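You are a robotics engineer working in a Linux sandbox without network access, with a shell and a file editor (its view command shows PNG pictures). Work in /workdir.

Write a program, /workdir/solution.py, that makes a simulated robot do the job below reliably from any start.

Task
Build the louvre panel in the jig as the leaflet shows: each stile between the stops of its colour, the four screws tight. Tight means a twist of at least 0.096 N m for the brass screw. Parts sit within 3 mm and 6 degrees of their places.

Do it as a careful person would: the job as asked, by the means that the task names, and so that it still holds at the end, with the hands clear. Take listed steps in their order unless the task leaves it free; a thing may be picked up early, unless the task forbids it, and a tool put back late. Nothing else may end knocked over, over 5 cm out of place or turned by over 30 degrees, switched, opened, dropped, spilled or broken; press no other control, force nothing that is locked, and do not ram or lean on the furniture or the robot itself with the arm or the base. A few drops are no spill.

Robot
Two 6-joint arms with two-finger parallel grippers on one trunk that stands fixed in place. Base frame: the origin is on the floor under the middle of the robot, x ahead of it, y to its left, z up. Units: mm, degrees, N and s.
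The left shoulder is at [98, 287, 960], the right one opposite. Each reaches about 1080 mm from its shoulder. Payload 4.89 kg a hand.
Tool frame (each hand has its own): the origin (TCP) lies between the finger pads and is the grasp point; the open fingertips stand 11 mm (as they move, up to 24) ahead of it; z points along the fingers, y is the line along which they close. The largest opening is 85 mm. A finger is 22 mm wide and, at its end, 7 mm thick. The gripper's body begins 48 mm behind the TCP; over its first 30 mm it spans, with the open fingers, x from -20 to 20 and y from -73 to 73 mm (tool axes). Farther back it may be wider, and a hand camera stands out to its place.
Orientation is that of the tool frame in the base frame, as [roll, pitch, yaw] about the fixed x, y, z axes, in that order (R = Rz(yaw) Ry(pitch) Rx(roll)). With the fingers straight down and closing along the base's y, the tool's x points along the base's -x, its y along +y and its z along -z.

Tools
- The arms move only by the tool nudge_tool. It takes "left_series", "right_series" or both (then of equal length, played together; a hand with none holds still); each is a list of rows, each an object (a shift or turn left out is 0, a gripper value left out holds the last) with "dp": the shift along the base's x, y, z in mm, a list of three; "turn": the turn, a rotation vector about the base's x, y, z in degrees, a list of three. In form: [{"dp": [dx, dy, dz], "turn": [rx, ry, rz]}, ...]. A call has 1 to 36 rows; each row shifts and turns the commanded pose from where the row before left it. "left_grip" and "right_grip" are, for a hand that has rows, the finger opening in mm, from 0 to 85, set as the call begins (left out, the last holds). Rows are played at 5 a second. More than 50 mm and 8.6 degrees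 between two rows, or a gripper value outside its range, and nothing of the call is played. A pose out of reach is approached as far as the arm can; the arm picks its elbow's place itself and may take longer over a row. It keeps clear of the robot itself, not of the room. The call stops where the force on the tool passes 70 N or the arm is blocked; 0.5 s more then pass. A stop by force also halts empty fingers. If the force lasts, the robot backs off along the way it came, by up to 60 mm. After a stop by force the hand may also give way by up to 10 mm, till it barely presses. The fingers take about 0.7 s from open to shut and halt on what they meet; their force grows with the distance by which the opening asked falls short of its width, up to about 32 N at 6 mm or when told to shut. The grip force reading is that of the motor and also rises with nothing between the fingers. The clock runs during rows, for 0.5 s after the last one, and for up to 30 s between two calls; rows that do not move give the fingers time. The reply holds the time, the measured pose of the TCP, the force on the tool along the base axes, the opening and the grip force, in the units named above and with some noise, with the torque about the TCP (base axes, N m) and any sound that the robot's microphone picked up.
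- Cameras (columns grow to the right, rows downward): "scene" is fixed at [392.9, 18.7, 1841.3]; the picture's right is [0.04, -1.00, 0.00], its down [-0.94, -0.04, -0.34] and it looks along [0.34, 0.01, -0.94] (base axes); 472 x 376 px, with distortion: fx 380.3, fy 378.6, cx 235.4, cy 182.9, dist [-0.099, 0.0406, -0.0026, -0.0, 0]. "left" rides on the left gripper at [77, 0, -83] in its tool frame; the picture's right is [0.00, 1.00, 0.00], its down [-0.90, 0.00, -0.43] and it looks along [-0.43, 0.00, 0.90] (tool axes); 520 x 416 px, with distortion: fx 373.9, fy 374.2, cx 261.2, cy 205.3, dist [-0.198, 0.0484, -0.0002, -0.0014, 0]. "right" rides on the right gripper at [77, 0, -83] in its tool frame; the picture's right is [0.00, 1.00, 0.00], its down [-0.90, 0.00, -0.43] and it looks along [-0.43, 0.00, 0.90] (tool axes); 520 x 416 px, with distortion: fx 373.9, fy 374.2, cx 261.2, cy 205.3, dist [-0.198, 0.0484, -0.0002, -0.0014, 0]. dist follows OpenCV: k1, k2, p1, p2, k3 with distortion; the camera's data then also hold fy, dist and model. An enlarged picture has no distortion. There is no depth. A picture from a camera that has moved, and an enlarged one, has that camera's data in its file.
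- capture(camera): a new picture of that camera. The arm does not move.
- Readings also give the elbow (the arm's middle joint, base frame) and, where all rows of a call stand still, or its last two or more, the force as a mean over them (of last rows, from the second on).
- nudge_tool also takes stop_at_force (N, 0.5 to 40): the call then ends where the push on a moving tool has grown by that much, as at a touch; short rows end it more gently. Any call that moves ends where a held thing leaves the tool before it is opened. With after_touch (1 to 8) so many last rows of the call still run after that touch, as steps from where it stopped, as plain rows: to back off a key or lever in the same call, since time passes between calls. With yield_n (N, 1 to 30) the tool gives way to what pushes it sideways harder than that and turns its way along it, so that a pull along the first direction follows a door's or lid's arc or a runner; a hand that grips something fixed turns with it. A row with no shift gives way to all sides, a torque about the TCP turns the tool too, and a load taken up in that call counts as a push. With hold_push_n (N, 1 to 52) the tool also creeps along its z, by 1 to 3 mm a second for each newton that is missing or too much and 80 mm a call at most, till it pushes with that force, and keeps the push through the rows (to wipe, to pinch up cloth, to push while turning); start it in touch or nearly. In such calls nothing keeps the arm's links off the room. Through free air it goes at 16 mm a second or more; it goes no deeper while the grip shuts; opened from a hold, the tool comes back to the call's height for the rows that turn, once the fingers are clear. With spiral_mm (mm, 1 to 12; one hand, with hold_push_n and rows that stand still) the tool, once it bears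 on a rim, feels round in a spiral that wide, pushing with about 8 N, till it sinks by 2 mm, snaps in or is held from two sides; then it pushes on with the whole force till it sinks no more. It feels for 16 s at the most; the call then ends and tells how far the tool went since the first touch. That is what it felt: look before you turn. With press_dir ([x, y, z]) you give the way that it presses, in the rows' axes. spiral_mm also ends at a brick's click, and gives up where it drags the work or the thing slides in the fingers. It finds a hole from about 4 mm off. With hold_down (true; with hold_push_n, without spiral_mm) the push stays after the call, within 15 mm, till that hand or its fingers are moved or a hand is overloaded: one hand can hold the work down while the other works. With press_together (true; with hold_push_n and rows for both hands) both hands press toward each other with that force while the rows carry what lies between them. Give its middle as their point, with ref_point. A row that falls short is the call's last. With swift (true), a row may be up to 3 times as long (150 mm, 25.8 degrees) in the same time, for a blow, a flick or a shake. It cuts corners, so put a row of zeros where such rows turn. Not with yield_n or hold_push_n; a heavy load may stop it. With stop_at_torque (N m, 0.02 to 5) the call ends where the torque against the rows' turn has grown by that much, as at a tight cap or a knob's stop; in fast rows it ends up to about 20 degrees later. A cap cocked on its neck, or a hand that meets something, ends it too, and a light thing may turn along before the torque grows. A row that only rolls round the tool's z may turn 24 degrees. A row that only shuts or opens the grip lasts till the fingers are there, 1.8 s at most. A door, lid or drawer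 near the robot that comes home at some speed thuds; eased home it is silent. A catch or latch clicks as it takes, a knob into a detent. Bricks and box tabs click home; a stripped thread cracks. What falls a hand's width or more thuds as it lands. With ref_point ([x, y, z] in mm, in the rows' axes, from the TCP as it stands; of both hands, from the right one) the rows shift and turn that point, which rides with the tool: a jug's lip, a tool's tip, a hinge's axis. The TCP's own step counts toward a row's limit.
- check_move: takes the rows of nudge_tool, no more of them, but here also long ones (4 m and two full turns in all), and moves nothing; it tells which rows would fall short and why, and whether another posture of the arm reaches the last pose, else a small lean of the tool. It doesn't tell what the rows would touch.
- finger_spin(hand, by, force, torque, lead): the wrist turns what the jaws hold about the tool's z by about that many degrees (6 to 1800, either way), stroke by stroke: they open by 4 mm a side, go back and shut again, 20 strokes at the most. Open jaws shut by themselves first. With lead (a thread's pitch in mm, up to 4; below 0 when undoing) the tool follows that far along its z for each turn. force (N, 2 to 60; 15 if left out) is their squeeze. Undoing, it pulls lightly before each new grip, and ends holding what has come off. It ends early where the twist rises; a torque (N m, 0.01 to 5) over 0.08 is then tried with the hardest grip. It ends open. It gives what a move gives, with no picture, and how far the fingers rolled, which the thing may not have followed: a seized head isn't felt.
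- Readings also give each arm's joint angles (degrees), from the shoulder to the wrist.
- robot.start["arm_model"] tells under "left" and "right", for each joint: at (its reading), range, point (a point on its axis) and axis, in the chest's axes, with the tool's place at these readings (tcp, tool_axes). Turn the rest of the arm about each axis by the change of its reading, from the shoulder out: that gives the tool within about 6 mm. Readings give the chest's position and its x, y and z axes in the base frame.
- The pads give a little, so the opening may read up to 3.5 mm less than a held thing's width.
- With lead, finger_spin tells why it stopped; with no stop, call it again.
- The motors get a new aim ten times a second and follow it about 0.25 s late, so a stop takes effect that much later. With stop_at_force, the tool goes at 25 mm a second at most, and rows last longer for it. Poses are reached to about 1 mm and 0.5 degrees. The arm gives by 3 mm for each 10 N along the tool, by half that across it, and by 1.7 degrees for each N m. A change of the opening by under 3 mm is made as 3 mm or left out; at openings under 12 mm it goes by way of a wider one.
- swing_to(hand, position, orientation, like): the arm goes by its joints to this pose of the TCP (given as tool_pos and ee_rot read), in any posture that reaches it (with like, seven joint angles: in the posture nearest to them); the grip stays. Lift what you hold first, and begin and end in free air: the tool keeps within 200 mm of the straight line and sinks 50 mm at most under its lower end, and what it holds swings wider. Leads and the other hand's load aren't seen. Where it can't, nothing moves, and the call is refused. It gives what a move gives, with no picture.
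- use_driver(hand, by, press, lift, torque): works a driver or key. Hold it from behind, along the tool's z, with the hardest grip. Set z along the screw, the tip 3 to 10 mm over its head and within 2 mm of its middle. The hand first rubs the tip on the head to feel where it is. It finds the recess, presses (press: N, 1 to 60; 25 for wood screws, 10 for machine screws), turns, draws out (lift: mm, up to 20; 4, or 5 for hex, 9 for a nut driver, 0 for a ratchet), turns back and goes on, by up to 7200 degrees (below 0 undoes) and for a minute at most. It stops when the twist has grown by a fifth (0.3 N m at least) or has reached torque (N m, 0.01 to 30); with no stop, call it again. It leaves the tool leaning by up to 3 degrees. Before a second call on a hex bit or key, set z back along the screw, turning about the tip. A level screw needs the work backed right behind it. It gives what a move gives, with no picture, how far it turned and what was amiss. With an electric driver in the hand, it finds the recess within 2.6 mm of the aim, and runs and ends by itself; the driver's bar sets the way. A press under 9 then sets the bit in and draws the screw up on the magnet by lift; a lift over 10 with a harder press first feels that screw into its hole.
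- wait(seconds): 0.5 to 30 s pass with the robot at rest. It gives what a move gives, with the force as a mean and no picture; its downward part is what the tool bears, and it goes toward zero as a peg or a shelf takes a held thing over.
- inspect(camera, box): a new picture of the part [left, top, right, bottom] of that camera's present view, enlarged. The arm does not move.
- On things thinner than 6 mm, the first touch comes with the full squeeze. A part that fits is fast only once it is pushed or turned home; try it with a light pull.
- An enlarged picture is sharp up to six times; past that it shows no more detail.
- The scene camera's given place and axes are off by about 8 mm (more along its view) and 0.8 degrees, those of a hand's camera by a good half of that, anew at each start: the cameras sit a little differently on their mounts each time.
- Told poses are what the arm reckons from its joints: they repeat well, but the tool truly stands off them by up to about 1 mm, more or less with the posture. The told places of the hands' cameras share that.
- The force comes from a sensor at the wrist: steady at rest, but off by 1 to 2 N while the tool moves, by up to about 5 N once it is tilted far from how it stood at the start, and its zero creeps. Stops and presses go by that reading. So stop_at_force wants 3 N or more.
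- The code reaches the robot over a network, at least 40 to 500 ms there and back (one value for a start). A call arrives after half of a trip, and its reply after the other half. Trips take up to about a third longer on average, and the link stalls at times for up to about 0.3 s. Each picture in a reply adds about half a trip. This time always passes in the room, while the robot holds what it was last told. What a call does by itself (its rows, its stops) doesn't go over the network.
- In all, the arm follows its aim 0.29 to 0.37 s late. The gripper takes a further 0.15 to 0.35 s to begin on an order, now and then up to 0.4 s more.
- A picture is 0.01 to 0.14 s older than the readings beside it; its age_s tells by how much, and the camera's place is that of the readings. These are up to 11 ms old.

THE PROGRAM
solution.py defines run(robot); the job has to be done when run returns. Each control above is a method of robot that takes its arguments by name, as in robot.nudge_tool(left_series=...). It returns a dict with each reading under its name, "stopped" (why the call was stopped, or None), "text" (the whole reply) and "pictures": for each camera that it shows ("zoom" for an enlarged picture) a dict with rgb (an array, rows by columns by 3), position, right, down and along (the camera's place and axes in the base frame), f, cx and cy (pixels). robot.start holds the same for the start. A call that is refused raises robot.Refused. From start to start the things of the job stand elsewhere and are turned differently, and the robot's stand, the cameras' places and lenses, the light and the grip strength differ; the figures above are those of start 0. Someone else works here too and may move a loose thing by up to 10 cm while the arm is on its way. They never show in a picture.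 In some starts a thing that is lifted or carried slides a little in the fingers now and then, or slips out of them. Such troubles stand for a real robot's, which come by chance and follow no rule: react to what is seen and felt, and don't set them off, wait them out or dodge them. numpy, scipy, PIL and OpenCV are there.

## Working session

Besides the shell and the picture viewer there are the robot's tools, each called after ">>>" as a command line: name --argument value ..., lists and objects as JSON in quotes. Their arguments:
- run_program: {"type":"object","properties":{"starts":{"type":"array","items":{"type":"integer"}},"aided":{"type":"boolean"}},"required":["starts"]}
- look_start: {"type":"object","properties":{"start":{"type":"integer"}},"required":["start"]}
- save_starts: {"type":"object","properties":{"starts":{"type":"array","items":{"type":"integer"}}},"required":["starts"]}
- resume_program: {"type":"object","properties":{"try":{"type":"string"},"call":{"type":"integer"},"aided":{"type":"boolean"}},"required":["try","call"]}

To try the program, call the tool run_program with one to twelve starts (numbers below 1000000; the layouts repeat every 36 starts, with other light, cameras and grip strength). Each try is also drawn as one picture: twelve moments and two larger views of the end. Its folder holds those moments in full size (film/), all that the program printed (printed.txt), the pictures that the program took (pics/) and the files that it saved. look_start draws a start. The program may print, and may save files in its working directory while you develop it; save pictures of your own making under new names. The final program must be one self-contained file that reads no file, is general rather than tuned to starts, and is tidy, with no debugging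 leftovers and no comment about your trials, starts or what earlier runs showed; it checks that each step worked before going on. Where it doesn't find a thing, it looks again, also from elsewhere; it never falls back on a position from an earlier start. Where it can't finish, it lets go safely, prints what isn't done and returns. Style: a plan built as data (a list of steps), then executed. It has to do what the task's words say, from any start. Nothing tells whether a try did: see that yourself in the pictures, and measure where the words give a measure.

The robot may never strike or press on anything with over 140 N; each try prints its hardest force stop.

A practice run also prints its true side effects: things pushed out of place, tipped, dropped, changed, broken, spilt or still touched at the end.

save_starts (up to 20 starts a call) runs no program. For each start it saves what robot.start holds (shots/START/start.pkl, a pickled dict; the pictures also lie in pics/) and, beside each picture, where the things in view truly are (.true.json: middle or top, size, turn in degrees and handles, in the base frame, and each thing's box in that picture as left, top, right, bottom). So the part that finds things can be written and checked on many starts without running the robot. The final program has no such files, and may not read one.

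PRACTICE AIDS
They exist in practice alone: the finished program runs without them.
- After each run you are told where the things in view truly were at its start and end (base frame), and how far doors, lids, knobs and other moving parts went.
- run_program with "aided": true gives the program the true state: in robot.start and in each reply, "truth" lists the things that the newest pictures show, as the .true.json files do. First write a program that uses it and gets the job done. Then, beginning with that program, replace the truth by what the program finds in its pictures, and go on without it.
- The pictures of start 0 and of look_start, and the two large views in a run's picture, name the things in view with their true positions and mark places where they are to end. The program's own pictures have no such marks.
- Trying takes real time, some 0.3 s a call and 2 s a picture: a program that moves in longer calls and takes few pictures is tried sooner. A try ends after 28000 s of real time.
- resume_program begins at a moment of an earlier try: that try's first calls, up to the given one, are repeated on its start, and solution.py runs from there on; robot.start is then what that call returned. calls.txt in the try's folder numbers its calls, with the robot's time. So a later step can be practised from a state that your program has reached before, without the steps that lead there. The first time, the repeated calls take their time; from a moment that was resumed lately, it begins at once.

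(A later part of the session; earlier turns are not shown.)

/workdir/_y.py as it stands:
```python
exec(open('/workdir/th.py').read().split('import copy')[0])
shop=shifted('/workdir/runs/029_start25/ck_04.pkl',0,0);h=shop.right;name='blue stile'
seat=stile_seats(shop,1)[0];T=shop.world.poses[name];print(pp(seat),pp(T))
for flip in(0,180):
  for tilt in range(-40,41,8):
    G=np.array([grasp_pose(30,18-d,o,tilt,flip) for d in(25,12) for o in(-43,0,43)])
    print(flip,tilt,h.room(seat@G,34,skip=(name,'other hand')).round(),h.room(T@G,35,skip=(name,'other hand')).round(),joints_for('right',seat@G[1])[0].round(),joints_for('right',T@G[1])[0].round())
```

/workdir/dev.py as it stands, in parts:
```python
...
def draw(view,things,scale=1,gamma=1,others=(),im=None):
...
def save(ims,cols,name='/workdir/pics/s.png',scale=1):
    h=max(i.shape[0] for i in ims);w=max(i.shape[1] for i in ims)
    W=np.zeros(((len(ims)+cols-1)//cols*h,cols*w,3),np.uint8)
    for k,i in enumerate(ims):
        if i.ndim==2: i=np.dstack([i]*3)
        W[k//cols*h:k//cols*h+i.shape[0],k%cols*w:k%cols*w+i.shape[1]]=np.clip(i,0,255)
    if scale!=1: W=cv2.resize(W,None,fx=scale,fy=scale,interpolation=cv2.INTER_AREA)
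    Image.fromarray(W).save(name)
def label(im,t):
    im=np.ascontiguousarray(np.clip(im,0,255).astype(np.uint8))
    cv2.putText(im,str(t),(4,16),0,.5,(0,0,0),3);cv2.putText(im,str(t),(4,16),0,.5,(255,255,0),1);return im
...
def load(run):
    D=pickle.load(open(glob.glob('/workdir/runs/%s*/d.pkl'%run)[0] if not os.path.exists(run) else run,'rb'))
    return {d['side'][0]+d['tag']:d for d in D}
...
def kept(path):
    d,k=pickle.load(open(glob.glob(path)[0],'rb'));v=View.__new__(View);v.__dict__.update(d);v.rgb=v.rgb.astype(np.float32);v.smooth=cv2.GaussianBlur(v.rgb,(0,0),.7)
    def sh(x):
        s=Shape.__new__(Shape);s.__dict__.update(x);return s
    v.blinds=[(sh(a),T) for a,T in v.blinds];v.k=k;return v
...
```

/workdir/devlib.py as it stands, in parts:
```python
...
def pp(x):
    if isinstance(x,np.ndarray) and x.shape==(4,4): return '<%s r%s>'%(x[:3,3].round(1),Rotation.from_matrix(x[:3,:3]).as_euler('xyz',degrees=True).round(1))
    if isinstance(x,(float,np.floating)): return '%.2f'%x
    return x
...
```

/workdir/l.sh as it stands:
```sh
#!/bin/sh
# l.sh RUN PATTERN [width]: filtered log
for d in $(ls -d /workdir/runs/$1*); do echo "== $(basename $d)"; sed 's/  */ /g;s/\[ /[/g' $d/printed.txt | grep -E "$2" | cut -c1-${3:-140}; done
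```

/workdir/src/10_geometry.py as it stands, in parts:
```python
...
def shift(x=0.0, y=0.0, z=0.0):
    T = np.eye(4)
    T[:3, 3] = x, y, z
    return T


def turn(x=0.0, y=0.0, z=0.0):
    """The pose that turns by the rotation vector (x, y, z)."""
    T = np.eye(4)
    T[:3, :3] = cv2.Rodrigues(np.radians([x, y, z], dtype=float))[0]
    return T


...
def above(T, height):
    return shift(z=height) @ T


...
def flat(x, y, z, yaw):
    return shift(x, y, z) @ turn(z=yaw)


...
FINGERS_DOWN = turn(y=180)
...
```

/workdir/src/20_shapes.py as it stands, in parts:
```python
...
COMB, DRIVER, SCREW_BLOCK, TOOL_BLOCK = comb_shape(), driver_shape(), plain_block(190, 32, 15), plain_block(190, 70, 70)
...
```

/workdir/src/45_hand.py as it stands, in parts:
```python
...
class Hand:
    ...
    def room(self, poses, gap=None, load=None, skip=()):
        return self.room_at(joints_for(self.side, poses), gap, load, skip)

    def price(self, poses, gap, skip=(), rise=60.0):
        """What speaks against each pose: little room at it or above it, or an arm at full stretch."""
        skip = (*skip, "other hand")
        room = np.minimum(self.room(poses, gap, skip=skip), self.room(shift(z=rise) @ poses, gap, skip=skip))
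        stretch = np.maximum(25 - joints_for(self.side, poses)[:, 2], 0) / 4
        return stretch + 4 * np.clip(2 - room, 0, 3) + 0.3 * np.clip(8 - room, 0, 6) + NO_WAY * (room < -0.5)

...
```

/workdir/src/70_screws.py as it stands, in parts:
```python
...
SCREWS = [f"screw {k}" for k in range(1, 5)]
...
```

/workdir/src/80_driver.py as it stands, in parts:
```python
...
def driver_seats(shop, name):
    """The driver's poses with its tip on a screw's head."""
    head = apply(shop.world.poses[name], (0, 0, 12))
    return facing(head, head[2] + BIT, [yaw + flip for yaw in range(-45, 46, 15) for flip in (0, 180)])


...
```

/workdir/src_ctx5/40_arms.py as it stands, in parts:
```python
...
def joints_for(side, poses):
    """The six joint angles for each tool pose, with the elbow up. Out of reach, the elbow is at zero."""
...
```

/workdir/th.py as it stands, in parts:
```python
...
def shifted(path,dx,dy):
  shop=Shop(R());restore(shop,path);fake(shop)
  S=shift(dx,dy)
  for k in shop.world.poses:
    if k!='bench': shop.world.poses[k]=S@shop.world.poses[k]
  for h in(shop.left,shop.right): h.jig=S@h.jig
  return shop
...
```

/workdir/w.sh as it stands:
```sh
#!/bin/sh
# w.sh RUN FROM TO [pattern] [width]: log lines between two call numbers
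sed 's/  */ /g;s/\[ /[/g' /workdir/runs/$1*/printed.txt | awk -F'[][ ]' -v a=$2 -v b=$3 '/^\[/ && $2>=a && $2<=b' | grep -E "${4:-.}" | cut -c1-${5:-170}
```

>>> run_program --starts '[25,33]' --aided true

```text
start 25: the program ran to its end; ended at 1988 s after 936 calls; force stops 0; side effects: none; picture: runs/030_start25/film.png
truly, at the start (base frame, mm): red-tipped stile middle [841.0, -165.0, 758.0], turned -4.0 degrees; louvre rail middle [829.0, -441.0, 758.0], turned -90.0 degrees; cover bead middle [833.0, -296.0, 754.0], turned 4.0 degrees; blue-tipped stile middle [832.0, -221.0, 758.0], turned 1.0 degrees; louvre rail middle [780.0, -572.0, 758.0], turned 152.0 degrees; cover bead middle [837.0, -358.0, 754.0], turned 4.0 degrees; louvre slat middle [794.0, 435.0, 767.0], turned -90.0 degrees; louvre slat middle [788.0, 403.0, 767.0], turned -90.0 degrees; louvre slat middle [781.0, 372.0, 767.0], turned -90.0 degrees; louvre slat middle [774.0, 341.0, 767.0], turned -90.0 degrees; louvre slat middle [767.0, 310.0, 767.0], turned -90.0 degrees; louvre slat middle [761.0, 278.0, 767.0], turned -90.0 degrees; brass screw middle [962.0, 402.0, 756.0], turned -93.0 degrees; brass screw middle [960.0, 352.0, 756.0], turned -93.0 degrees; brass screw middle [957.0, 303.0, 756.0], turned -93.0 degrees; cross screwdriver middle [750.0, 586.0, 841.0], turned -18.0 degrees
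truly, at the end (base frame, mm): red-tipped stile middle [738.0, 50.0, 770.0], turned -90.0 degrees; louvre rail middle [828.0, -71.0, 770.0], turned -90.0 degrees; cover bead middle [739.0, 50.0, 792.0], turned -90.0 degrees; blue-tipped stile middle [918.0, 49.0, 770.0], turned -90.0 degrees; louvre rail middle [829.0, 169.0, 770.0], turned -90.0 degrees; cover bead middle [918.0, 49.0, 792.0], turned 90.0 degrees; louvre slat middle [828.0, 34.0, 771.0], turned -90.0 degrees; louvre slat middle [829.0, 98.0, 771.0], turned -90.0 degrees; louvre slat middle [828.0, 2.0, 771.0], turned -90.0 degrees; louvre slat middle [828.0, 66.0, 771.0], turned -90.0 degrees; louvre slat middle [829.0, 130.0, 771.0], turned -90.0 degrees; louvre slat middle [828.0, -30.0, 771.0], turned -90.0 degrees; electric cross screwdriver middle [828.0, 560.0, 899.0], turned -18.0 degrees; cross screwdriver middle [750.0, 586.0, 841.0], turned -18.0 degrees; way bar (green end pushed in: it drives in; red: o middle [827.0, 555.0, 848.0], slid to 5.0 (shut -5.0, open 5.0); tool block middle [789.0, 574.0, 775.0], turned -18.0 degrees
truly, parts that move: way bar (green end pushed in: it drives in; red: o slides from -5 (shut) to 5 (open) mm: 5 at the start, 5 to 5 on the way, 5 at the end; electric cross screwdriver shaft turns from 0 (shut) to 360 (open) degrees: -0 at the start, -0 to -0 on the way, -0 at the end

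start 33: the program ran to its end; ended at 1345 s after 660 calls; force stops 0; side effects: none; picture: runs/030_start33/film.png
truly, at the start (base frame, mm): red-tipped stile middle [919.0, -312.0, 758.0], turned -1.0 degrees; louvre rail middle [803.0, -575.0, 758.0], turned -90.0 degrees; cover bead middle [845.0, -452.0, 754.0], turned -2.0 degrees; blue-tipped stile middle [820.0, -371.0, 758.0], turned -4.0 degrees; louvre rail middle [765.0, -659.0, 758.0], turned 113.0 degrees; cover bead middle [843.0, -514.0, 754.0], turned -2.0 degrees; louvre slat middle [760.0, 270.0, 767.0], turned 27.0 degrees; louvre slat middle [762.0, 238.0, 767.0], turned 27.0 degrees; louvre slat middle [763.0, 206.0, 767.0], turned 27.0 degrees; louvre slat middle [764.0, 174.0, 767.0], turned 27.0 degrees; louvre slat middle [765.0, 142.0, 767.0], turned 27.0 degrees; louvre slat middle [766.0, 110.0, 767.0], turned 27.0 degrees; brass screw middle [1020.0, 277.0, 743.0], turned -179.0 degrees; brass screw middle [904.0, 239.0, 756.0], turned -90.0 degrees; brass screw middle [903.0, 189.0, 756.0], turned -90.0 degrees; brass screw middle [926.0, 95.0, 743.0], turned 102.0 degrees
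truly, at the end (base frame, mm): red-tipped stile middle [738.0, -100.0, 770.0], turned -90.0 degrees; louvre rail middle [829.0, 19.0, 770.0], turned -90.0 degrees; cover bead middle [918.0, -101.0, 792.0], turned 90.0 degrees; blue-tipped stile middle [918.0, -101.0, 770.0], turned -90.0 degrees; louvre rail middle [828.0, -220.0, 770.0], turned 90.0 degrees; cover bead middle [741.0, -101.0, 792.0], turned -92.0 degrees; louvre slat middle [829.0, -180.0, 771.0], turned -90.0 degrees; louvre slat middle [829.0, -116.0, 771.0], turned -90.0 degrees; louvre slat middle [828.0, -52.0, 771.0], turned -90.0 degrees; louvre slat middle [828.0, -84.0, 771.0], turned -90.0 degrees; louvre slat middle [828.0, -20.0, 771.0], turned -90.0 degrees; louvre slat middle [828.0, -148.0, 771.0], turned -90.0 degrees; brass screw middle [1020.0, 277.0, 743.0], turned -179.0 degrees; brass screw middle [733.0, -170.0, 799.0], turned -165.0 degrees; electric cross screwdriver middle [839.0, 431.0, 899.0], turned 19.0 degrees; cross screwdriver middle [760.0, 404.0, 841.0], turned 19.0 degrees
```

```bash
cd /workdir; ./l.sh 030 'DONE|TROUBLE|FAILED|Error|Traceback|HUNT|SOUND|STOP|SUNK' 170
```

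```text
== 030_start25
[43 85] DONE 0 find the jig tries 0 cpu 3.41
[54 106] DONE 1 find the slats, screws and tools tries 0 cpu 5.61
[65 132] DONE 2 clear the jig tries 0 cpu 11.03
[95 195] DONE 3 lay the red stile tries 0 cpu 11.94
[153 328] DONE 4 lay the blue stile tries 0 cpu 13.50
[179 393] DONE 5 fit the left rail tries 0 cpu 14.08
[191 418] STOP nudge_tool stopped in row 1 (right hand): the held thing left the tool; the commanded pose is now the measured one
[192 420] TROUBLE fit the right rail the rail 2 has slipped out of the right hand None None
[213 459] HUNT rail 2 [829.41 -437.7 770. ] <[825.7 -384.9 756.2] r[89.5 -0.9 -174. ]>
[236 517] TROUBLE fit the right rail the rail 2 has slipped out of the right hand None None
[258 560] HUNT rail 2 [823.76 -482.12 770. ] <[822.9 -445.4 756.1] r[-89.7 0.7 -0.2]>
[301 651] HUNT rail 2 [806.44 -551.12 770. ] <[806. -550.8 759.6] r[-0.3 0.2 0.2]>
[326 713] DONE 6 fit the right rail tries 2 cpu 35.35
[369 811] DONE 7 slide in slat 1 tries 0 cpu 36.17
[418 917] DONE 8 slide in slat 2 tries 0 cpu 37.06
[461 1016] DONE 9 slide in slat 3 tries 0 cpu 37.85
[502 1112] DONE 10 slide in slat 4 tries 0 cpu 38.74
[544 1210] DONE 11 slide in slat 5 tries 0 cpu 39.59
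[591 1315] DONE 12 slide in slat 6 tries 0 cpu 40.52
[601 1337] STOP nudge_tool stopped in row 3 (right hand): the held thing left the tool; the commanded pose is now the measured one
[602 1339] TROUBLE lay the far bead the bead 1 has slipped out of the right hand None None
[623 1376] HUNT bead 1 [832.66 -341.4 770. ] <[833.2 -341.5 755.2] r[177.2 0.4 10.7]>
[629 1396] TROUBLE lay the far bead the bead 1 has been moved None None
[650 1433] HUNT bead 1 [833.32 -341.73 770. ] <[833. -341.5 755.7] r[-2.6 0.1 10.7]>
[679 1506] DONE 13 lay the far bead tries 2 cpu 56.04
[705 1565] DONE 14 lay the near bead tries 0 cpu 56.53
[735 1622] DONE 15 stand screw 1 in its hole tries 0 cpu 57.12
[763 1670] DONE 16 stand screw 2 in its hole tries 0 cpu 57.70
[790 1722] DONE 17 stand screw 3 in its hole tries 0 cpu 58.24
[802 1742] TROUBLE stand screw 4 in its hole there is no way to grip the screw 4 None None
[829 1792] TROUBLE stand screw 4 in its hole there is no way to grip the screw 4 None None
[856 1845] TROUBLE stand screw 4 in its hole there is no way to grip the screw 4 None None
[883 1896] TROUBLE stand screw 4 in its hole there is no way to grip the screw 4 None None
[883 1896] FAILED 18 stand screw 4 in its hole
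[884 1899] DONE 18 stand screw 4 in its hole tries 3 cpu 76.66
[887 1906] TROUBLE tighten screw 1 there is no way to grip the driver None None
[902 1932] TROUBLE tighten screw 1 there is no way to grip the driver None None
[917 1958] TROUBLE tighten screw 1 there is no way to grip the driver None None
[932 1982] TROUBLE tighten screw 1 there is no way to grip the driver None None
[932 1982] FAILED 19 tighten screw 1
[933 1984] DONE 19 tighten screw 1 tries 3 cpu 84.82
Traceback (most recent call last):
KeyError: 'screw 1'
== 030_start33
[43 82] DONE 0 find the jig tries 0 cpu 3.59
[54 101] DONE 1 find the slats, screws and tools tries 0 cpu 5.88
[65 125] DONE 2 clear the jig tries 0 cpu 11.27
[94 186] DONE 3 lay the red stile tries 0 cpu 11.79
[123 248] DONE 4 lay the blue stile tries 0 cpu 12.62
[150 304] DONE 5 fit the left rail tries 0 cpu 13.24
[174 356] DONE 6 fit the right rail tries 0 cpu 13.76
[217 450] DONE 7 slide in slat 1 tries 0 cpu 14.70
[261 546] DONE 8 slide in slat 2 tries 0 cpu 15.65
[303 640] DONE 9 slide in slat 3 tries 0 cpu 16.76
[347 736] DONE 10 slide in slat 4 tries 0 cpu 18.24
[388 830] DONE 11 slide in slat 5 tries 0 cpu 19.14
[431 927] DONE 12 slide in slat 6 tries 0 cpu 20.19
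[459 986] DONE 13 lay the far bead tries 0 cpu 20.62
[486 1044] DONE 14 lay the near bead tries 0 cpu 21.07
[487 1048] TROUBLE stand screw 1 in its hole the left hand finds no place to look from None None
[491 1055] TROUBLE stand screw 1 in its hole the left hand finds no place to look from None None
[495 1062] TROUBLE stand screw 1 in its hole the left hand finds no place to look from None None
[499 1070] TROUBLE stand screw 1 in its hole the left hand finds no place to look from None None
[499 1070] FAILED 15 stand screw 1 in its hole
[500 1071] DONE 15 stand screw 1 in its hole tries 3 cpu 21.17
[524 1113] DONE 16 stand screw 2 in its hole tries 0 cpu 21.66
[549 1157] DONE 17 stand screw 3 in its hole tries 0 cpu 22.15
[581 1219] TROUBLE stand screw 4 in its hole the fingers did not close on the screw 4 None None
[605 1256] TROUBLE stand screw 4 in its hole there is no way to grip the screw 4 None None
[632 1299] TROUBLE stand screw 4 in its hole there is no way to grip the screw 4 None None
[656 1338] TROUBLE stand screw 4 in its hole there is no way to grip the screw 4 None None
[656 1338] FAILED 18 stand screw 4 in its hole
[657 1340] DONE 18 stand screw 4 in its hole tries 3 cpu 33.50
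Traceback (most recent call last):
KeyError: 'screw 1'
```

View /workdir/runs/030_start25/film.png

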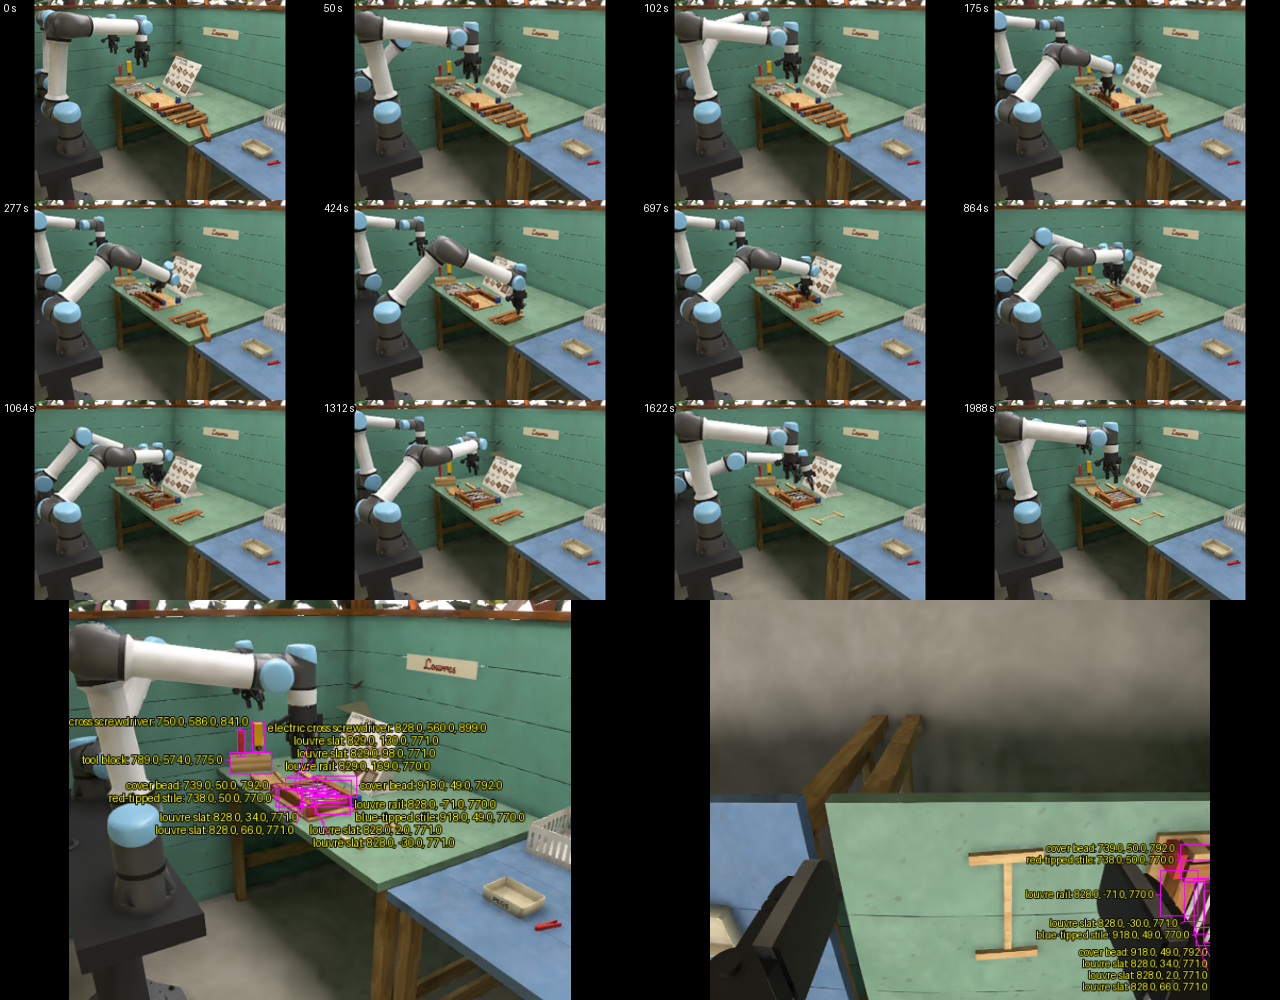

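```bash
cd /workdir && ./w.sh 030_start25 790 830 . 260; ./w.sh 030_start25 884 903 . 260; echo; ./w.sh 030_start33 486 608 'hole|STANDS|loose|lying|grasp|gripped|TROU|refit|set down|screw down|standing' 260
```

```text
[790 1722] DONE 17 stand screw 3 in its hole tries 0 cpu 58.24
[793 1725] hole 1.00 [2.27 0.3 0. ]
[796 1731] loose [0. 0. 819. 152. 755.] [0. 0. 849. 152. 755.] [0. 0. 865. 153. 755.] [0. 0. 886. 152. 755.]
[799 1736] loose [1. 1. 930. 544. 743.] [0.91 0.86 838. 383. 743. ] [0.42 0.23 849. 417. 743. ] [0. 0. 839. 610. 743.] [0. 0. 847. 636. 743.]
[802 1742] lying [1. 930. 544. 743.] [0.41 944. 542. 743. ]
[802 1742] grasp screw 4 100.00
[802 1742] grasp screw 4 100.00
[802 1742] TROUBLE stand screw 4 in its hole there is no way to grip the screw 4 None None
[808 1755] hole 1.00 [2.31 -0.06 -0. ]
[817 1770] found driver <[828. 559.3 966.6] r[-0.1 -0.6 162.5]>
[817 1770] tool block 0.96 <[788.6 573.3 740. ] r[-0. -0. -17.7]>
[817 1770] found comb <[777.1 356.2 740. ] r[0. -0. 77.9]>
[817 1770] found screw block <[960.4 377.1 740. ] r[-0. 0. 87.4]>
[820 1777] refit screw block 1.00 1.00 <[960.9 377.3 740. ] r[-0. 0. 87.4]> [0.55 0.16 0. 0. -0. -0.02]
[820 1777] standing [0.26 0.34 0.24 0.27]
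[823 1781] loose
[826 1786] loose [1. 1. 930. 544. 743.] [0.72 0.65 912. 549. 743. ]
[829 1792] lying [1. 930. 544. 743.] [0.44 947. 541. 744. ]
[829 1792] grasp screw 4 100.00
[829 1792] grasp screw 4 100.00
[829 1792] TROUBLE stand screw 4 in its hole there is no way to grip the screw 4 None None
[884 1899] DONE 18 stand screw 4 in its hole tries 3 cpu 76.66
[887 1906] refit driver 1.00 1.00 <[827.8 559.5 966.8] r[-0.2 -0.1 162.4]> [-0.27 0.17 0.03 0.06 -0.06 0.09]
[887 1906] grasp driver 100.00
[887 1906] TROUBLE tighten screw 1 there is no way to grip the driver None None
[899 1925] found driver <[828. 559.2 966.8] r[-0.2 -0.4 162.5]>
[899 1925] tool block 0.97 <[788.6 573.3 740. ] r[-0. -0. -17.8]>
[899 1925] found comb <[777.1 356.2 740. ] r[-0. -0. 77.9]>
[899 1925] found screw block <[960.4 377.1 740. ] r[-0. 0. 87.4]>
[902 1932] refit driver 1.00 1.00 <[828.1 559.3 966.8] r[-0.2 -0.2 162.4]> [0.1 0.04 -0.01 -0.06 -0.23 -0.09]
[902 1932] grasp driver 100.00
[902 1932] TROUBLE tighten screw 1 there is no way to grip the driver None None

[487 1048] TROUBLE stand screw 1 in its hole the left hand finds no place to look from None None
[491 1055] TROUBLE stand screw 1 in its hole the left hand finds no place to look from None None
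[495 1062] TROUBLE stand screw 1 in its hole the left hand finds no place to look from None None
[499 1070] TROUBLE stand screw 1 in its hole the left hand finds no place to look from None None
[499 1070] FAILED 15 stand screw 1 in its hole
[500 1071] DONE 15 stand screw 1 in its hole tries 3 cpu 21.17
[503 1077] hole 1.00 [0.97 -0.12 0. ]
[506 1082] refit screw block 0.97 0.93 <[903.7 214. 740. ] r[-0. 0. 89.7]> [0.77 0.2 0. -0. -0. 0.01]
[506 1082] standing [0.23 0.97 1. 0.2 ]
[506 1082] grasp screw 2 1.89 9.00 19.00 <[-2.6 0. 29.9] r[180. 16. 180.]>
[509 1086] refit screw 2 0.84 0.77 <[903. 188.9 756. ] r[0. -0. -15.3]> [-0.61 -0.54 0. 0.01 -0. 0. ]
[511 1091] gripped 8.80 [0.38 0.05 -0.04] [0.21 0.21 -0.13 -0.1 0.03 0.06]
[519 1106] screw down 0 0 [1.3 0.3 1.4] [-0.29 0.28 0.04 0.03 -0.23 0.05]
[523 1111] STANDS screw 2 0.79 0.70 [-0.04 0.19 -0.06] 0.11
[524 1113] DONE 16 stand screw 2 in its hole tries 0 cpu 21.66
[527 1117] hole 1.00 [1.15 0.65 0. ]
[530 1122] refit screw block 0.98 0.94 <[903.7 213.9 740. ] r[-0. 0. 89.7]> [0.03 -0.1 0. -0. -0. -0.02]
[530 1122] standing [0.21 0.17 0.82 0.17]
[530 1122] grasp screw 3 1.33 9.00 19.00 <[-0.5 0. 30.1] r[180. 10. 180.]>
[533 1126] refit screw 3 0.94 0.94 <[903. 239. 756.] r[0.1 -0. -12.1]> [-0.48 -0.2 0. 0.05 -0.03 -0. ]
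[535 1132] gripped 8.80 [0.4 -0.16 0.08] [0.28 -0.2 -0.5 -0.03 0.13 0.2 ]
[544 1150] screw down 0 0 [0.6 -0.5 0.5] [-0.38 -0.48 -0.25 0. -0.15 0.17]
[548 1155] STANDS screw 3 0.53 0.49 [0.83 -0.2 0.07] 0.09
[549 1157] DONE 17 stand screw 3 in its hole tries 0 cpu 22.15
[552 1162] hole 0.24 [-0.2 -1.06 0. ]
[552 1162] STANDS screw 4 0.25 0.24 [0.21 -0.43 0.03] 0.15
[555 1166] loose [1. 1. 926. 94. 743.] [0.94 0.9 1020. 276. 743. ] [0. 0. 886. 2. 755.]
[558 1170] lying [0.97 926. 94. 743. ]
[558 1170] grasp screw 4 100.00
[558 1170] grasp screw 4 11.89 24.00 34.00 <[-22.9 -1.4 2.8] r[96.4 -2.8 113.8]>
[561 1178] refit screw 4 0.97 0.90 <[925.1 95.1 743.4] r[7.9 83. -135. ]> [-0.72 0.67 0. 0.01 0.01 0.1 ]
[565 1187] gripped 24.40 [-1.27 -0.03 3.76] [0.61 -0.7 -0.46 -0.23 -0.09 0.05]
[569 1196] set down screw 4 [0. -1.1 0.8] <[708.5 140.7 766. ] r[-180. -24.2 -113.3]> [0.16 0.5 21.89 -0.13 -0.14 0.02]
[574 1206] lying [0.94 678. 141. 743. ]
[574 1206] grasp screw 4 9.52 9.00 19.00 <[-17.5 0. 24.1] r[180. 31. 180.]>
[577 1211] refit screw 4 0.84 0.70 <[678.6 140.6 743.2] r[-2.3 83. -0. ]> [0.36 -0.15 0.04 -0.16 -0. 1.32]
[579 1215] gripped 18.70 [0.9 -2.2 2.1] [-0.58 -0.54 10.96 0.09 0.2 0.04]
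[581 1219] TROUBLE stand screw 4 in its hole the fingers did not close on the screw 4 None None
[587 1227] hole 0.28 [-0.45 0.25 0. ]
[587 1227] STANDS screw 4 0.26 0.26 [-0.06 -0.48 -0. ] 0.17
[599 1247] refit screw block 0.97 0.92 <[903.5 213.9 740. ] r[-0. 0. 89.8]> [0.46 0.03 0. -0. -0. -0. ]
[599 1247] standing [0.32 0.17 0.21 0.31]
[602 1251] loose [0.98 0.93 1019. 276. 743. ]
[605 1256] lying [0.92 1019. 276. 743. ] [0.42 1029. 260. 743. ]
[605 1256] grasp screw 4 100.00
[605 1256] grasp screw 4 100.00
[605 1256] TROUBLE stand screw 4 in its hole there is no way to grip the screw 4 None None
```

```bash
cd /workdir && cat y.sh x.sh; cat th.py; sed -n 1,200p dev.py; ls runs | tr '\n' ' '; ./l.sh 030_start33 'found|leaflet|tool block' | head -20
```

```text
#!/bin/sh
# runs python from stdin with the offline planner
cd /workdir; (echo "exec(open('/workdir/th.py').read().split('import copy')[0])"; cat) > /workdir/_y.py; python3 _y.py
#!/bin/sh
# runs python from stdin with the dev helpers
cd /workdir; (echo "from dev import *"; cat) > /workdir/_x.py; python3 _x.py
import glob,pickle
for f in sorted(glob.glob('/workdir/src/*.py')): exec(compile(open(f).read(),f,'exec'))
exec(open('/workdir/devlib.py').read())
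class R:
    start={f'{s}_{k}':v for s in('left','right') for k,v in dict(tool_pos=[500,0,1000],ee_rot=[180,0,180],finger_gap=85,ft_force=[0,0,0],torque=[0,0,0]).items()}
def fake(shop):
    for r in(shop.left,shop.right):
        def play(poses,grip=None,r=r,**k):
            r.aim=r.pose=poses[-1]
            if grip is not None: r.gap=grip
            return False
        r.play=play;r.look=lambda r=r:print('   look',r.side,pp(r.pose),joints_for(r.side,r.pose)[0].round())
def shifted(path,dx,dy):
  shop=Shop(R());restore(shop,path);fake(shop)
  S=shift(dx,dy)
  for k in shop.world.poses:
    if k!='bench': shop.world.poses[k]=S@shop.world.poses[k]
  for h in(shop.left,shop.right): h.jig=S@h.jig
  return shop
import copy
for dx,dy in((0,0),(50,-150),(50,0),(0,-150)):
  shop=shifted('/workdir/runs/025_start0/ck_19.pkl',dx,dy);L=shop.left;r=shop.right;print('==',dx,dy)
  options = [(abs(lean - 46) / 4, 42.0, turn(z=flip) @ shift(z=-24) @ turn(y=-lean) @ FINGERS_DOWN) for flip in (0, 180) for lean in (42, 46, 50, 54)]
  T=shop.world.poses['driver'];L.look_at(apply(T, (0, 0, -30)), 200, heading("left", T[:3, 3]), 35)
  w,o,g=choose_grasp(L,'driver',options,[above(seat, 2) for seat in driver_seats(shop, SCREWS[0])],50.)
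  L.travel(above(T@g,50),o);L.load=DRIVER,inverse(g);L.held='driver';L.gap=42;shop.world.drop('driver');L.line(above(L.aim,36))
  for name in SCREWS:
   try:
    shop.park(r)
    way=best_seat(L,[above(seat,2) for seat in driver_seats(shop,name)],20.)
    L.travel(above(driver_seats(shop,name)[way],16)@inverse(L.load[1]))
    [r.look_at(apply(shop.world.poses[name], (0, 0, 22)), 200, yaw, 50, (0, -15, 15)) for yaw in (25, 95)]
    L.line(above(L.aim,-28));print('   room',r.room([r.pose]))
    hold_bead(shop,name);r.line(above(r.aim,24));shop.park(r);L.line(above(L.aim,32))
   except Trouble as t: print(t)
  guess=flat(*T[:2,3],810,0);L.look_at(guess[:3, 3], 230, heading("left", guess[:3, 3]), 45);L.travel(above(T@g,85))
import glob,pickle,os,sys,time,json
for f in sorted(glob.glob('/workdir/src/[0-4]*.py')): exec(compile(open(f).read(),f,'exec'))
from PIL import Image
np.set_printoptions(precision=2,suppress=True,linewidth=200)
def draw(view,things,scale=1,gamma=1,others=(),im=None):
    if im is None:
        im=cv2.resize((255*np.clip(view.rgb/255,0,1)**gamma).astype(np.uint8),None,fx=scale,fy=scale,interpolation=cv2.INTER_CUBIC)
    for shape,T in things:
        m,h=shape.pieces(apply(inverse(T),view.pose[:3,3]));m=apply(T,m);h=h@T[:3,:3].T
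        if not len(m): continue
        k=view.sees(m,[o for o in others if o[1] is not T],shape)
        for a,b in zip(view.project((m-.5*h)[k]),view.project((m+.5*h)[k])):
            cv2.line(im,tuple(np.round(((a+.5)*scale-.5)*16).astype(int)),tuple(np.round(((b+.5)*scale-.5)*16).astype(int)),(0,255,255),1,cv2.LINE_AA,4)
    return im
def save(ims,cols,name='/workdir/pics/s.png',scale=1):
    h=max(i.shape[0] for i in ims);w=max(i.shape[1] for i in ims)
    W=np.zeros(((len(ims)+cols-1)//cols*h,cols*w,3),np.uint8)
    for k,i in enumerate(ims):
        if i.ndim==2: i=np.dstack([i]*3)
        W[k//cols*h:k//cols*h+i.shape[0],k%cols*w:k%cols*w+i.shape[1]]=np.clip(i,0,255)
    if scale!=1: W=cv2.resize(W,None,fx=scale,fy=scale,interpolation=cv2.INTER_AREA)
    Image.fromarray(W).save(name)
def label(im,t):
    im=np.ascontiguousarray(np.clip(im,0,255).astype(np.uint8))
    cv2.putText(im,str(t),(4,16),0,.5,(0,0,0),3);cv2.putText(im,str(t),(4,16),0,.5,(255,255,0),1);return im
def edge_offsets(shape,pairs,width=2.5):
    "pairs: (view,T,others). per-edge offset perpendicular to the edge, in the shape's frame"
    A={};
    for v,T,o in pairs:
        t=Trace(v,shape,T,o,6)
        if not len(t.points): continue
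        J=slopes(lambda d:t.predict(T@shift(*d)),3);f,w=t.match(np.zeros(len(J)),width)
        for e,j,a,b in zip(t.owners,J,f,w): A.setdefault(e,[]).append((*j,a,b))
    out={}
    for e,r in sorted(A.items()):
        r=np.array(r);J=r[:,:3];d=np.zeros(3)
        for c in(4,2,1,1):
            w=r[:,4]/(1+((r[:,3]-J@d)/c)**2)
            N=J.T@(J*w[:,None])+np.eye(3)*2;d=np.linalg.solve(N,J.T@(w*r[:,3]))
        out[e]=(d,len(r),w.mean())
    return out
def param_fit(build,p0,T0,stations,others=(),iters=4,free=(1,1,1,.01,.01,1),cam=(.5,.5,.5,.08,.08,.08),width=3):
    "stations: list of lists of views sharing one camera pose"
    names=list(p0);p=np.array([p0[k] for k in names],float);n=len(p);T=T0.copy();ns=len(stations)
    dc=np.zeros((ns,6));base=[[v.pose.copy() for v in st] for st in stations]
    for it in range(iters):
        S=build(**dict(zip(names,p)));E=S.edges
        dE=[(build(**dict(zip(names,p+d*.05))).edges-E)/.05 for d in np.eye(n)]
        rows=[];F=[];W=[]
        for k,st in enumerate(stations):
            for v,b in zip(st,base[k]):
                v.pose=nudged(b,dc[k]);t=Trace(v,S,T,others,8)
                if not len(t.points): continue
                a,bb=E[t.owners,0],E[t.owners,1];fr=(np.sum((t.points-a)*(bb-a),1)/np.sum((bb-a)**2,1))[:,None]
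                Jo=slopes(lambda d:t.predict(nudged(T,d)),6);Jc=slopes(lambda d:t.predict(T,nudged(v.pose,d)),6)
                J=np.zeros((len(Jo),n+6+6*ns));J[:,n:n+6]=Jo;J[:,n+6+6*k:n+12+6*k]=Jc
                for i,e in enumerate(dE): J[:,i]=np.sum(Jo[:,:3]*(e[t.owners,0]*(1-fr)+e[t.owners,1]*fr),1)
                f,w=t.match(np.zeros(len(J)),width if it<2 else 1.5);rows.append(J);F.append(f);W.append(w)
        J=np.vstack(rows);F=np.concatenate(F);W=np.concatenate(W);sig=np.r_[np.full(n,2.),free,np.tile(cam,ns)];d=np.zeros(len(sig));cur=np.r_[np.zeros(n+6),dc.ravel()]
        for c in(3,2,1,1):
            w=W/(1+((F-J@d)/c)**2);N=J.T@(J*w[:,None])+np.diag(sig**-2);d=np.linalg.solve(N,J.T@(w*F)-cur/sig**2)
        p+=d[:n];T=nudged(T,d[n:n+6]);dc+=d[n+6:].reshape(ns,6)
    sd=np.sqrt(np.diag(np.linalg.inv(N)))
    print(' '.join('%s=%.2f(%.2f)'%x for x in zip(names,p,sd)),'| pose',T[:3,3],round(yaw_of(T),2),'res',np.median(abs(F-J@d)).round(2))
    return dict(zip(names,p)),T
def load(run):
    D=pickle.load(open(glob.glob('/workdir/runs/%s*/d.pkl'%run)[0] if not os.path.exists(run) else run,'rb'))
    return {d['side'][0]+d['tag']:d for d in D}
def mkview(d,mount=np.eye(4),tint=(1,1,1)):
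    return View(d['pic'],d['gap'],mount,tint)
RUNS={0:'009_start0',**{s:'010_start%d'%s for s in(9,21,22,24,32,33)}}
def setup(s):
    D=load(RUNS[s]);C=pickle.load(open('/workdir/cal.pkl','rb'));V={}
    for h in'rl':
        m,J=C[s,h];t=tint_from(mkview(D[h+'c0'],m),J)
        V.update({k:mkview(d,m,t) for k,d in D.items() if k[0]==h})
    return D,V,C[s,'r'][1]
def kept(path):
    d,k=pickle.load(open(glob.glob(path)[0],'rb'));v=View.__new__(View);v.__dict__.update(d);v.rgb=v.rgb.astype(np.float32);v.smooth=cv2.GaussianBlur(v.rgb,(0,0),.7)
    def sh(x):
        s=Shape.__new__(Shape);s.__dict__.update(x);return s
    v.blinds=[(sh(a),T) for a,T in v.blinds];v.k=k;return v
def note(*a): print(*a)
def keep(*a,**k): pass
def pic(path):
    path=glob.glob(path)[0];j=json.load(open(path[:-4]+'.json'));j['rgb']=np.array(Image.open(path).convert('RGB'));return j
def ck(path): return pickle.load(open(glob.glob(path)[0],'rb'))
def world_at(path):
    d=ck(path);W={}
    for k,T in d['poses'].items():
        v=d['shapes'][k]
        if isinstance(v,str): s=eval(v)
        else: s=Shape.__new__(Shape);s.__dict__.update(v)
        W[k]=(s,T)
    return W
def note(*a):
    print(*[('<%s r%s>'%(x[:3,3].round(1),Rotation.from_matrix(x[:3,:3]).as_euler('xyz',degrees=True).round(1)) if isinstance(x,np.ndarray) and x.shape==(4,4) else '%.2f'%x if isinstance(x,(float,np.floating)) else x) for x in a])
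def views_of(run,ckn,side,a,b,gap=85):
    h=ck('runs/%s/ck_%02d.pkl'%(run,ckn))['hands'][side]
    fs=[f for f in sorted(glob.glob('runs/%s/pics/*_%s.png'%(run,side))) if a<=int(os.path.basename(f).split('_')[0])<=b]
    return [View(pic(f),gap,h['mount'],h['tint']) for f in fs]
def views_of(run,ckn,side,a,b,gap=85):
    "hand pictures between two call numbers (full runs only)"
    h=ck('runs/%s/ck_%02d.pkl'%(run,ckn))['hands'][side]
    calls=[int(l.split()[0]) for l in open('runs/%s/calls.txt'%run) if 'capture' in l]
    fs=sorted(f for f in glob.glob('runs/%s/pics/*.png'%run) if not os.path.basename(f).startswith('000'))
    fs=fs[-len(calls):]
    return [View(pic(f),gap,h['mount'],h['tint']) for c,f in zip(calls,fs) if a<=c<=b and side in f]
003_start1 004_start0 005_start0 006_start0 007_start0 008_start1 009_start0 010_start21 010_start22 010_start24 010_start32 010_start33 010_start9 011_start0 012_start0 013_start0 014_start0 015_start0 016_start0 017_start0 018_start0 019_start0 020_start0 021_start0 022_start0 023_start0 024_start0 025_start0 026_start0 027_start0 028_start21 028_start32 029_start17 029_start22 029_start25 029_start33 030_start25 030_start33 == 030_start33
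[42 80] leaflet 0.99 <[1022.8 -63.3 740. ] r[0. 0. 10.]>
[53 97] found driver <[838.6 430.1 966.5] r[0.1 0. 18.5]>
[53 97] tool block 0.81 <[799. 417.9 740. ] r[0. 0. 19.2]>
[53 97] found slat 1 <[764.6 139.9 766.9] r[-6.6 -0. 1.8]>
[53 97] found slat 2 <[761.4 206.4 767.2] r[0.7 0. 1.8]>
[53 97] found slat 3 <[763.1 173.6 767. ] r[-1.8 -0. 1.8]>
[53 97] found slat 4 <[760.6 238.2 767.2] r[-0.2 0. 1.8]>
[53 97] found slat 5 <[764.7 111.8 767. ] r[4.6 0.1 1.8]>
[53 97] found slat 6 <[760. 270.2 767.1] r[0.2 0. 1.8]>
[53 97] found screw block <[902.9 213.8 740. ] r[-0. 0. 89.7]>
[64 119] found red stile <[919.2 -311.4 759. ] r[0.1 -0.1 -1.4]>
[64 119] found blue stile <[820.7 -370. 758.7] r[-0. 0. 175.7]>
[64 119] found rail 1 <[803. -574.8 758.2] r[-0. -0. -0.1]>
[64 119] found rail 2 <[765. -658.7 757.4] r[-0.1 0. 22.9]>
[64 119] found bead 1 <[845.1 -451.5 755. ] r[0. -0.2 177.9]>
[64 119] found bead 2 <[842.8 -513.3 754.6] r[0. -0. 177.8]>
[596 1240] found driver <[839.1 430.5 965.8] r[0.2 0.1 18.8]>
[596 1240] tool block 0.77 <[798.9 417.6 740. ] r[0. 0. 19.4]>
[596 1240] found comb <[763.1 190.4 740. ] r[0. 0. 91.8]>
```

```bash
cd /workdir && ./y.sh <<'E'
shop=shifted('/workdir/runs/030_start25/ck_19.pkl',0,0);L=shop.left;W=shop.world
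print({k:pp(T) for k,T in W.poses.items() if k in('leaflet','wall','tool block','hand driver','driver','screw 1')})
T=W.poses['driver']
for flip in(0,180):
  for lean in(30,42,46,54):
    g=turn(z=flip) @ shift(z=-24) @ turn(y=-lean) @ FINGERS_DOWN
    P=T@g
    rooms={k:round(float(L.room([P],52.,skip=[n for n in W.poses if n!=k]+['other hand'])[0]),1) for k in ('wall','hand driver','tool block','leaflet')}
    seats=[above(s,2) for s in driver_seats(shop,SCREWS[0])]
    print(flip,lean,joints_for('left',P)[0].round(),joints_for('left',above(P,50))[0].round(),rooms,L.price(np.array(seats)@g,46,('driver',),50).min().round(1))
T=flat(930,544,740,0)
for v in glob.glob('/workdir/runs/030_start25/v0802*'): print(v)
E
./x.sh <<'E'
import json
for s in (25,33,0):
  names={}
  for f in glob.glob('shots/%d/**/*.true.json'%s,recursive=True):
    for t in json.load(open(f)) if isinstance(json.load(open(f)),list) else json.load(open(f))['things']:
      names[(t['name'],tuple(np.round(t.get('centre',t.get('middle',[0,0,0])))))]=t
  print(s,[ (k[0][:12],*map(int,k[1]),names[k].get('yaw')) for k in names if 'slat' not in k[0] or 'comb' in k[0]])
E
```

```text
{'wall': '<[825.6  49.3 752. ] r[0.  0.  0.1]>', 'leaflet': '<[1073.9  186.7  740. ] r[ 0. 35. -6.]>', 'tool block': '<[788.4 573.3 740. ] r[  0.   -0.  -17.8]>', 'hand driver': '<[748.4 586.1 740. ] r[  0.   -0.  -17.8]>', 'screw 1': '<[923.8 -21.3 799. ] r[  0.    0.  -27.1]>', 'driver': '<[828.1 559.3 966.8] r[ -0.1  -0.2 162.3]>'}
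0 30 [-15.  73.   0.  47. 106. 151.] [-15.  70.   0.  44. 106. 151.] {'wall': -99.0, 'hand driver': -99.0, 'tool block': -99.0, 'leaflet': -99.0} 0.0
0 42 [-14.  75.   0.  37. 111. 156.] [-14.  72.   0.  34. 111. 156.] {'wall': -99.0, 'hand driver': -99.0, 'tool block': -99.0, 'leaflet': -99.0} 0.0
0 46 [-13.  76.   0.  34. 112. 157.] [-13.  73.   0.  31. 112. 157.] {'wall': -99.0, 'hand driver': -99.0, 'tool block': -99.0, 'leaflet': -99.0} 0.0
0 54 [-13.  77.   0.  27. 114. 161.] [-13.  74.   0.  24. 114. 161.] {'wall': -99.0, 'hand driver': -99.0, 'tool block': -99.0, 'leaflet': -99.0} 0.0
180 30 [-26.  33.  87. 143.  70. -40.] [-26.  30.  84. 137.  70. -40.] {'wall': -13.8, 'hand driver': 27.7, 'tool block': 99.0, 'leaflet': 99.0} 0.0
180 42 [-29.  34.  95. 160.  61. -38.] [-29.  30.  92. 154.  61. -38.] {'wall': -23.2, 'hand driver': 9.0, 'tool block': 99.0, 'leaflet': 99.0} 0.0
180 46 [-30.  34.  97. 166.  58. -37.] [-30.  30.  95. 159.  58. -37.] {'wall': -26.4, 'hand driver': 4.5, 'tool block': 99.0, 'leaflet': 99.0} 0.0
180 54 [-31.  37.  99. 178.  52. -34.] [-31.  32.  98. 172.  52. -34.] {'wall': -33.3, 'hand driver': 0.5, 'tool block': 99.0, 'leaflet': 99.0} 0.0
/workdir/runs/030_start25/v0802_lying_128.pkl
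25 [('red-tipped s', 841, -165, 758, -4.0), ('louvre rail', 829, -441, 758, -90.0), ('cover bead', 833, -296, 754, 4.0), ('blue-tipped ', 832, -221, 758, 1.0), ('louvre rail', 780, -572, 758, 152.0), ('cover bead', 837, -358, 754, 4.0), ('brass screw', 962, 402, 756, -93.0), ('brass screw', 960, 352, 756, -93.0), ('brass screw', 957, 303, 756, -93.0), ('cross screwd', 750, 586, 841, -18.0)]
33 [('red-tipped s', 919, -312, 758, -1.0), ('louvre rail', 803, -575, 758, -90.0), ('cover bead', 845, -452, 754, -2.0), ('blue-tipped ', 820, -371, 758, -4.0), ('louvre rail', 765, -659, 758, 113.0), ('cover bead', 843, -514, 754, -2.0), ('brass screw', 1020, 277, 743, -179.0), ('brass screw', 904, 239, 756, -90.0), ('brass screw', 903, 189, 756, -90.0), ('brass screw', 926, 95, 743, 102.0)]
0 [('red-tipped s', 796, -178, 758, -1.0), ('louvre rail', 849, -435, 758, -84.0), ('cover bead', 757, -305, 754, 0.0), ('blue-tipped ', 808, -233, 758, -180.0), ('louvre rail', 729, -519, 758, 80.0), ('cover bead', 758, -367, 754, 0.0), ('brass screw', 849, 411, 743, -167.0), ('brass screw', 909, 381, 756, -91.0), ('brass screw', 908, 331, 756, -91.0), ('brass screw', 907, 281, 756, -91.0)]
```

```bash
cd /workdir && ls runs/017*/ | head -40 | tr '\n' ' '; ls runs/02[4-7]*/v*driver* ; ./x.sh <<'E'
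fs=sorted(glob.glob('runs/030_start25/v*pre_driver*'))[:1]+sorted(glob.glob('runs/025*/v*driver*'))[:3]+sorted(glob.glob('runs/030_start25/v0802*'))+sorted(glob.glob('runs/030_start33/v0552*'))
ims=[]
for f in fs:
    v=kept(f);ims.append(label(draw(v,[(DRIVER,v.k['T'])] if 'T' in v.k else []),f[5:]))
save(ims,3)
E
```

```text
calls.txt film film.png pics printed.txt solution.py v0202_m0.pkl v0205_m1.pkl v0206_z1.pkl v0209_m2.pkl v0210_z2.pkl v0213_m4.pkl v0214_z4.pkl v0217_m5.pkl v0218_z5.pkl v0221_m6.pkl v0222_z6.pkl v0225_m7.pkl v0226_z7.pkl v0229_m8.pkl v0232_m9.pkl v0235_m10.pkl v0236_z10.pkl runs/025_start0/v0729_hover_driver.pkl
runs/025_start0/v0737_load_driver.pkl
runs/025_start0/v0751_load_driver.pkl
runs/025_start0/v0756_load_driver.pkl
runs/025_start0/v0761_load_driver.pkl
runs/025_start0/v0765_load_driver.pkl
runs/025_start0/v0770_load_driver.pkl
runs/025_start0/v0774_load_driver.pkl
runs/026_start0/v0744_hover_driver.pkl
runs/026_start0/v0751_load_driver.pkl
runs/026_start0/v0771_load_driver.pkl
runs/026_start0/v0793_load_driver.pkl
runs/027_start0/v0729_hover_driver.pkl
runs/027_start0/v0737_load_driver.pkl
runs/027_start0/v0763_load_driver.pkl
runs/027_start0/v0789_load_driver.pkl
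runs/027_start0/v0816_load_driver.pkl
runs/027_start0/v0840_load_driver.pkl
```

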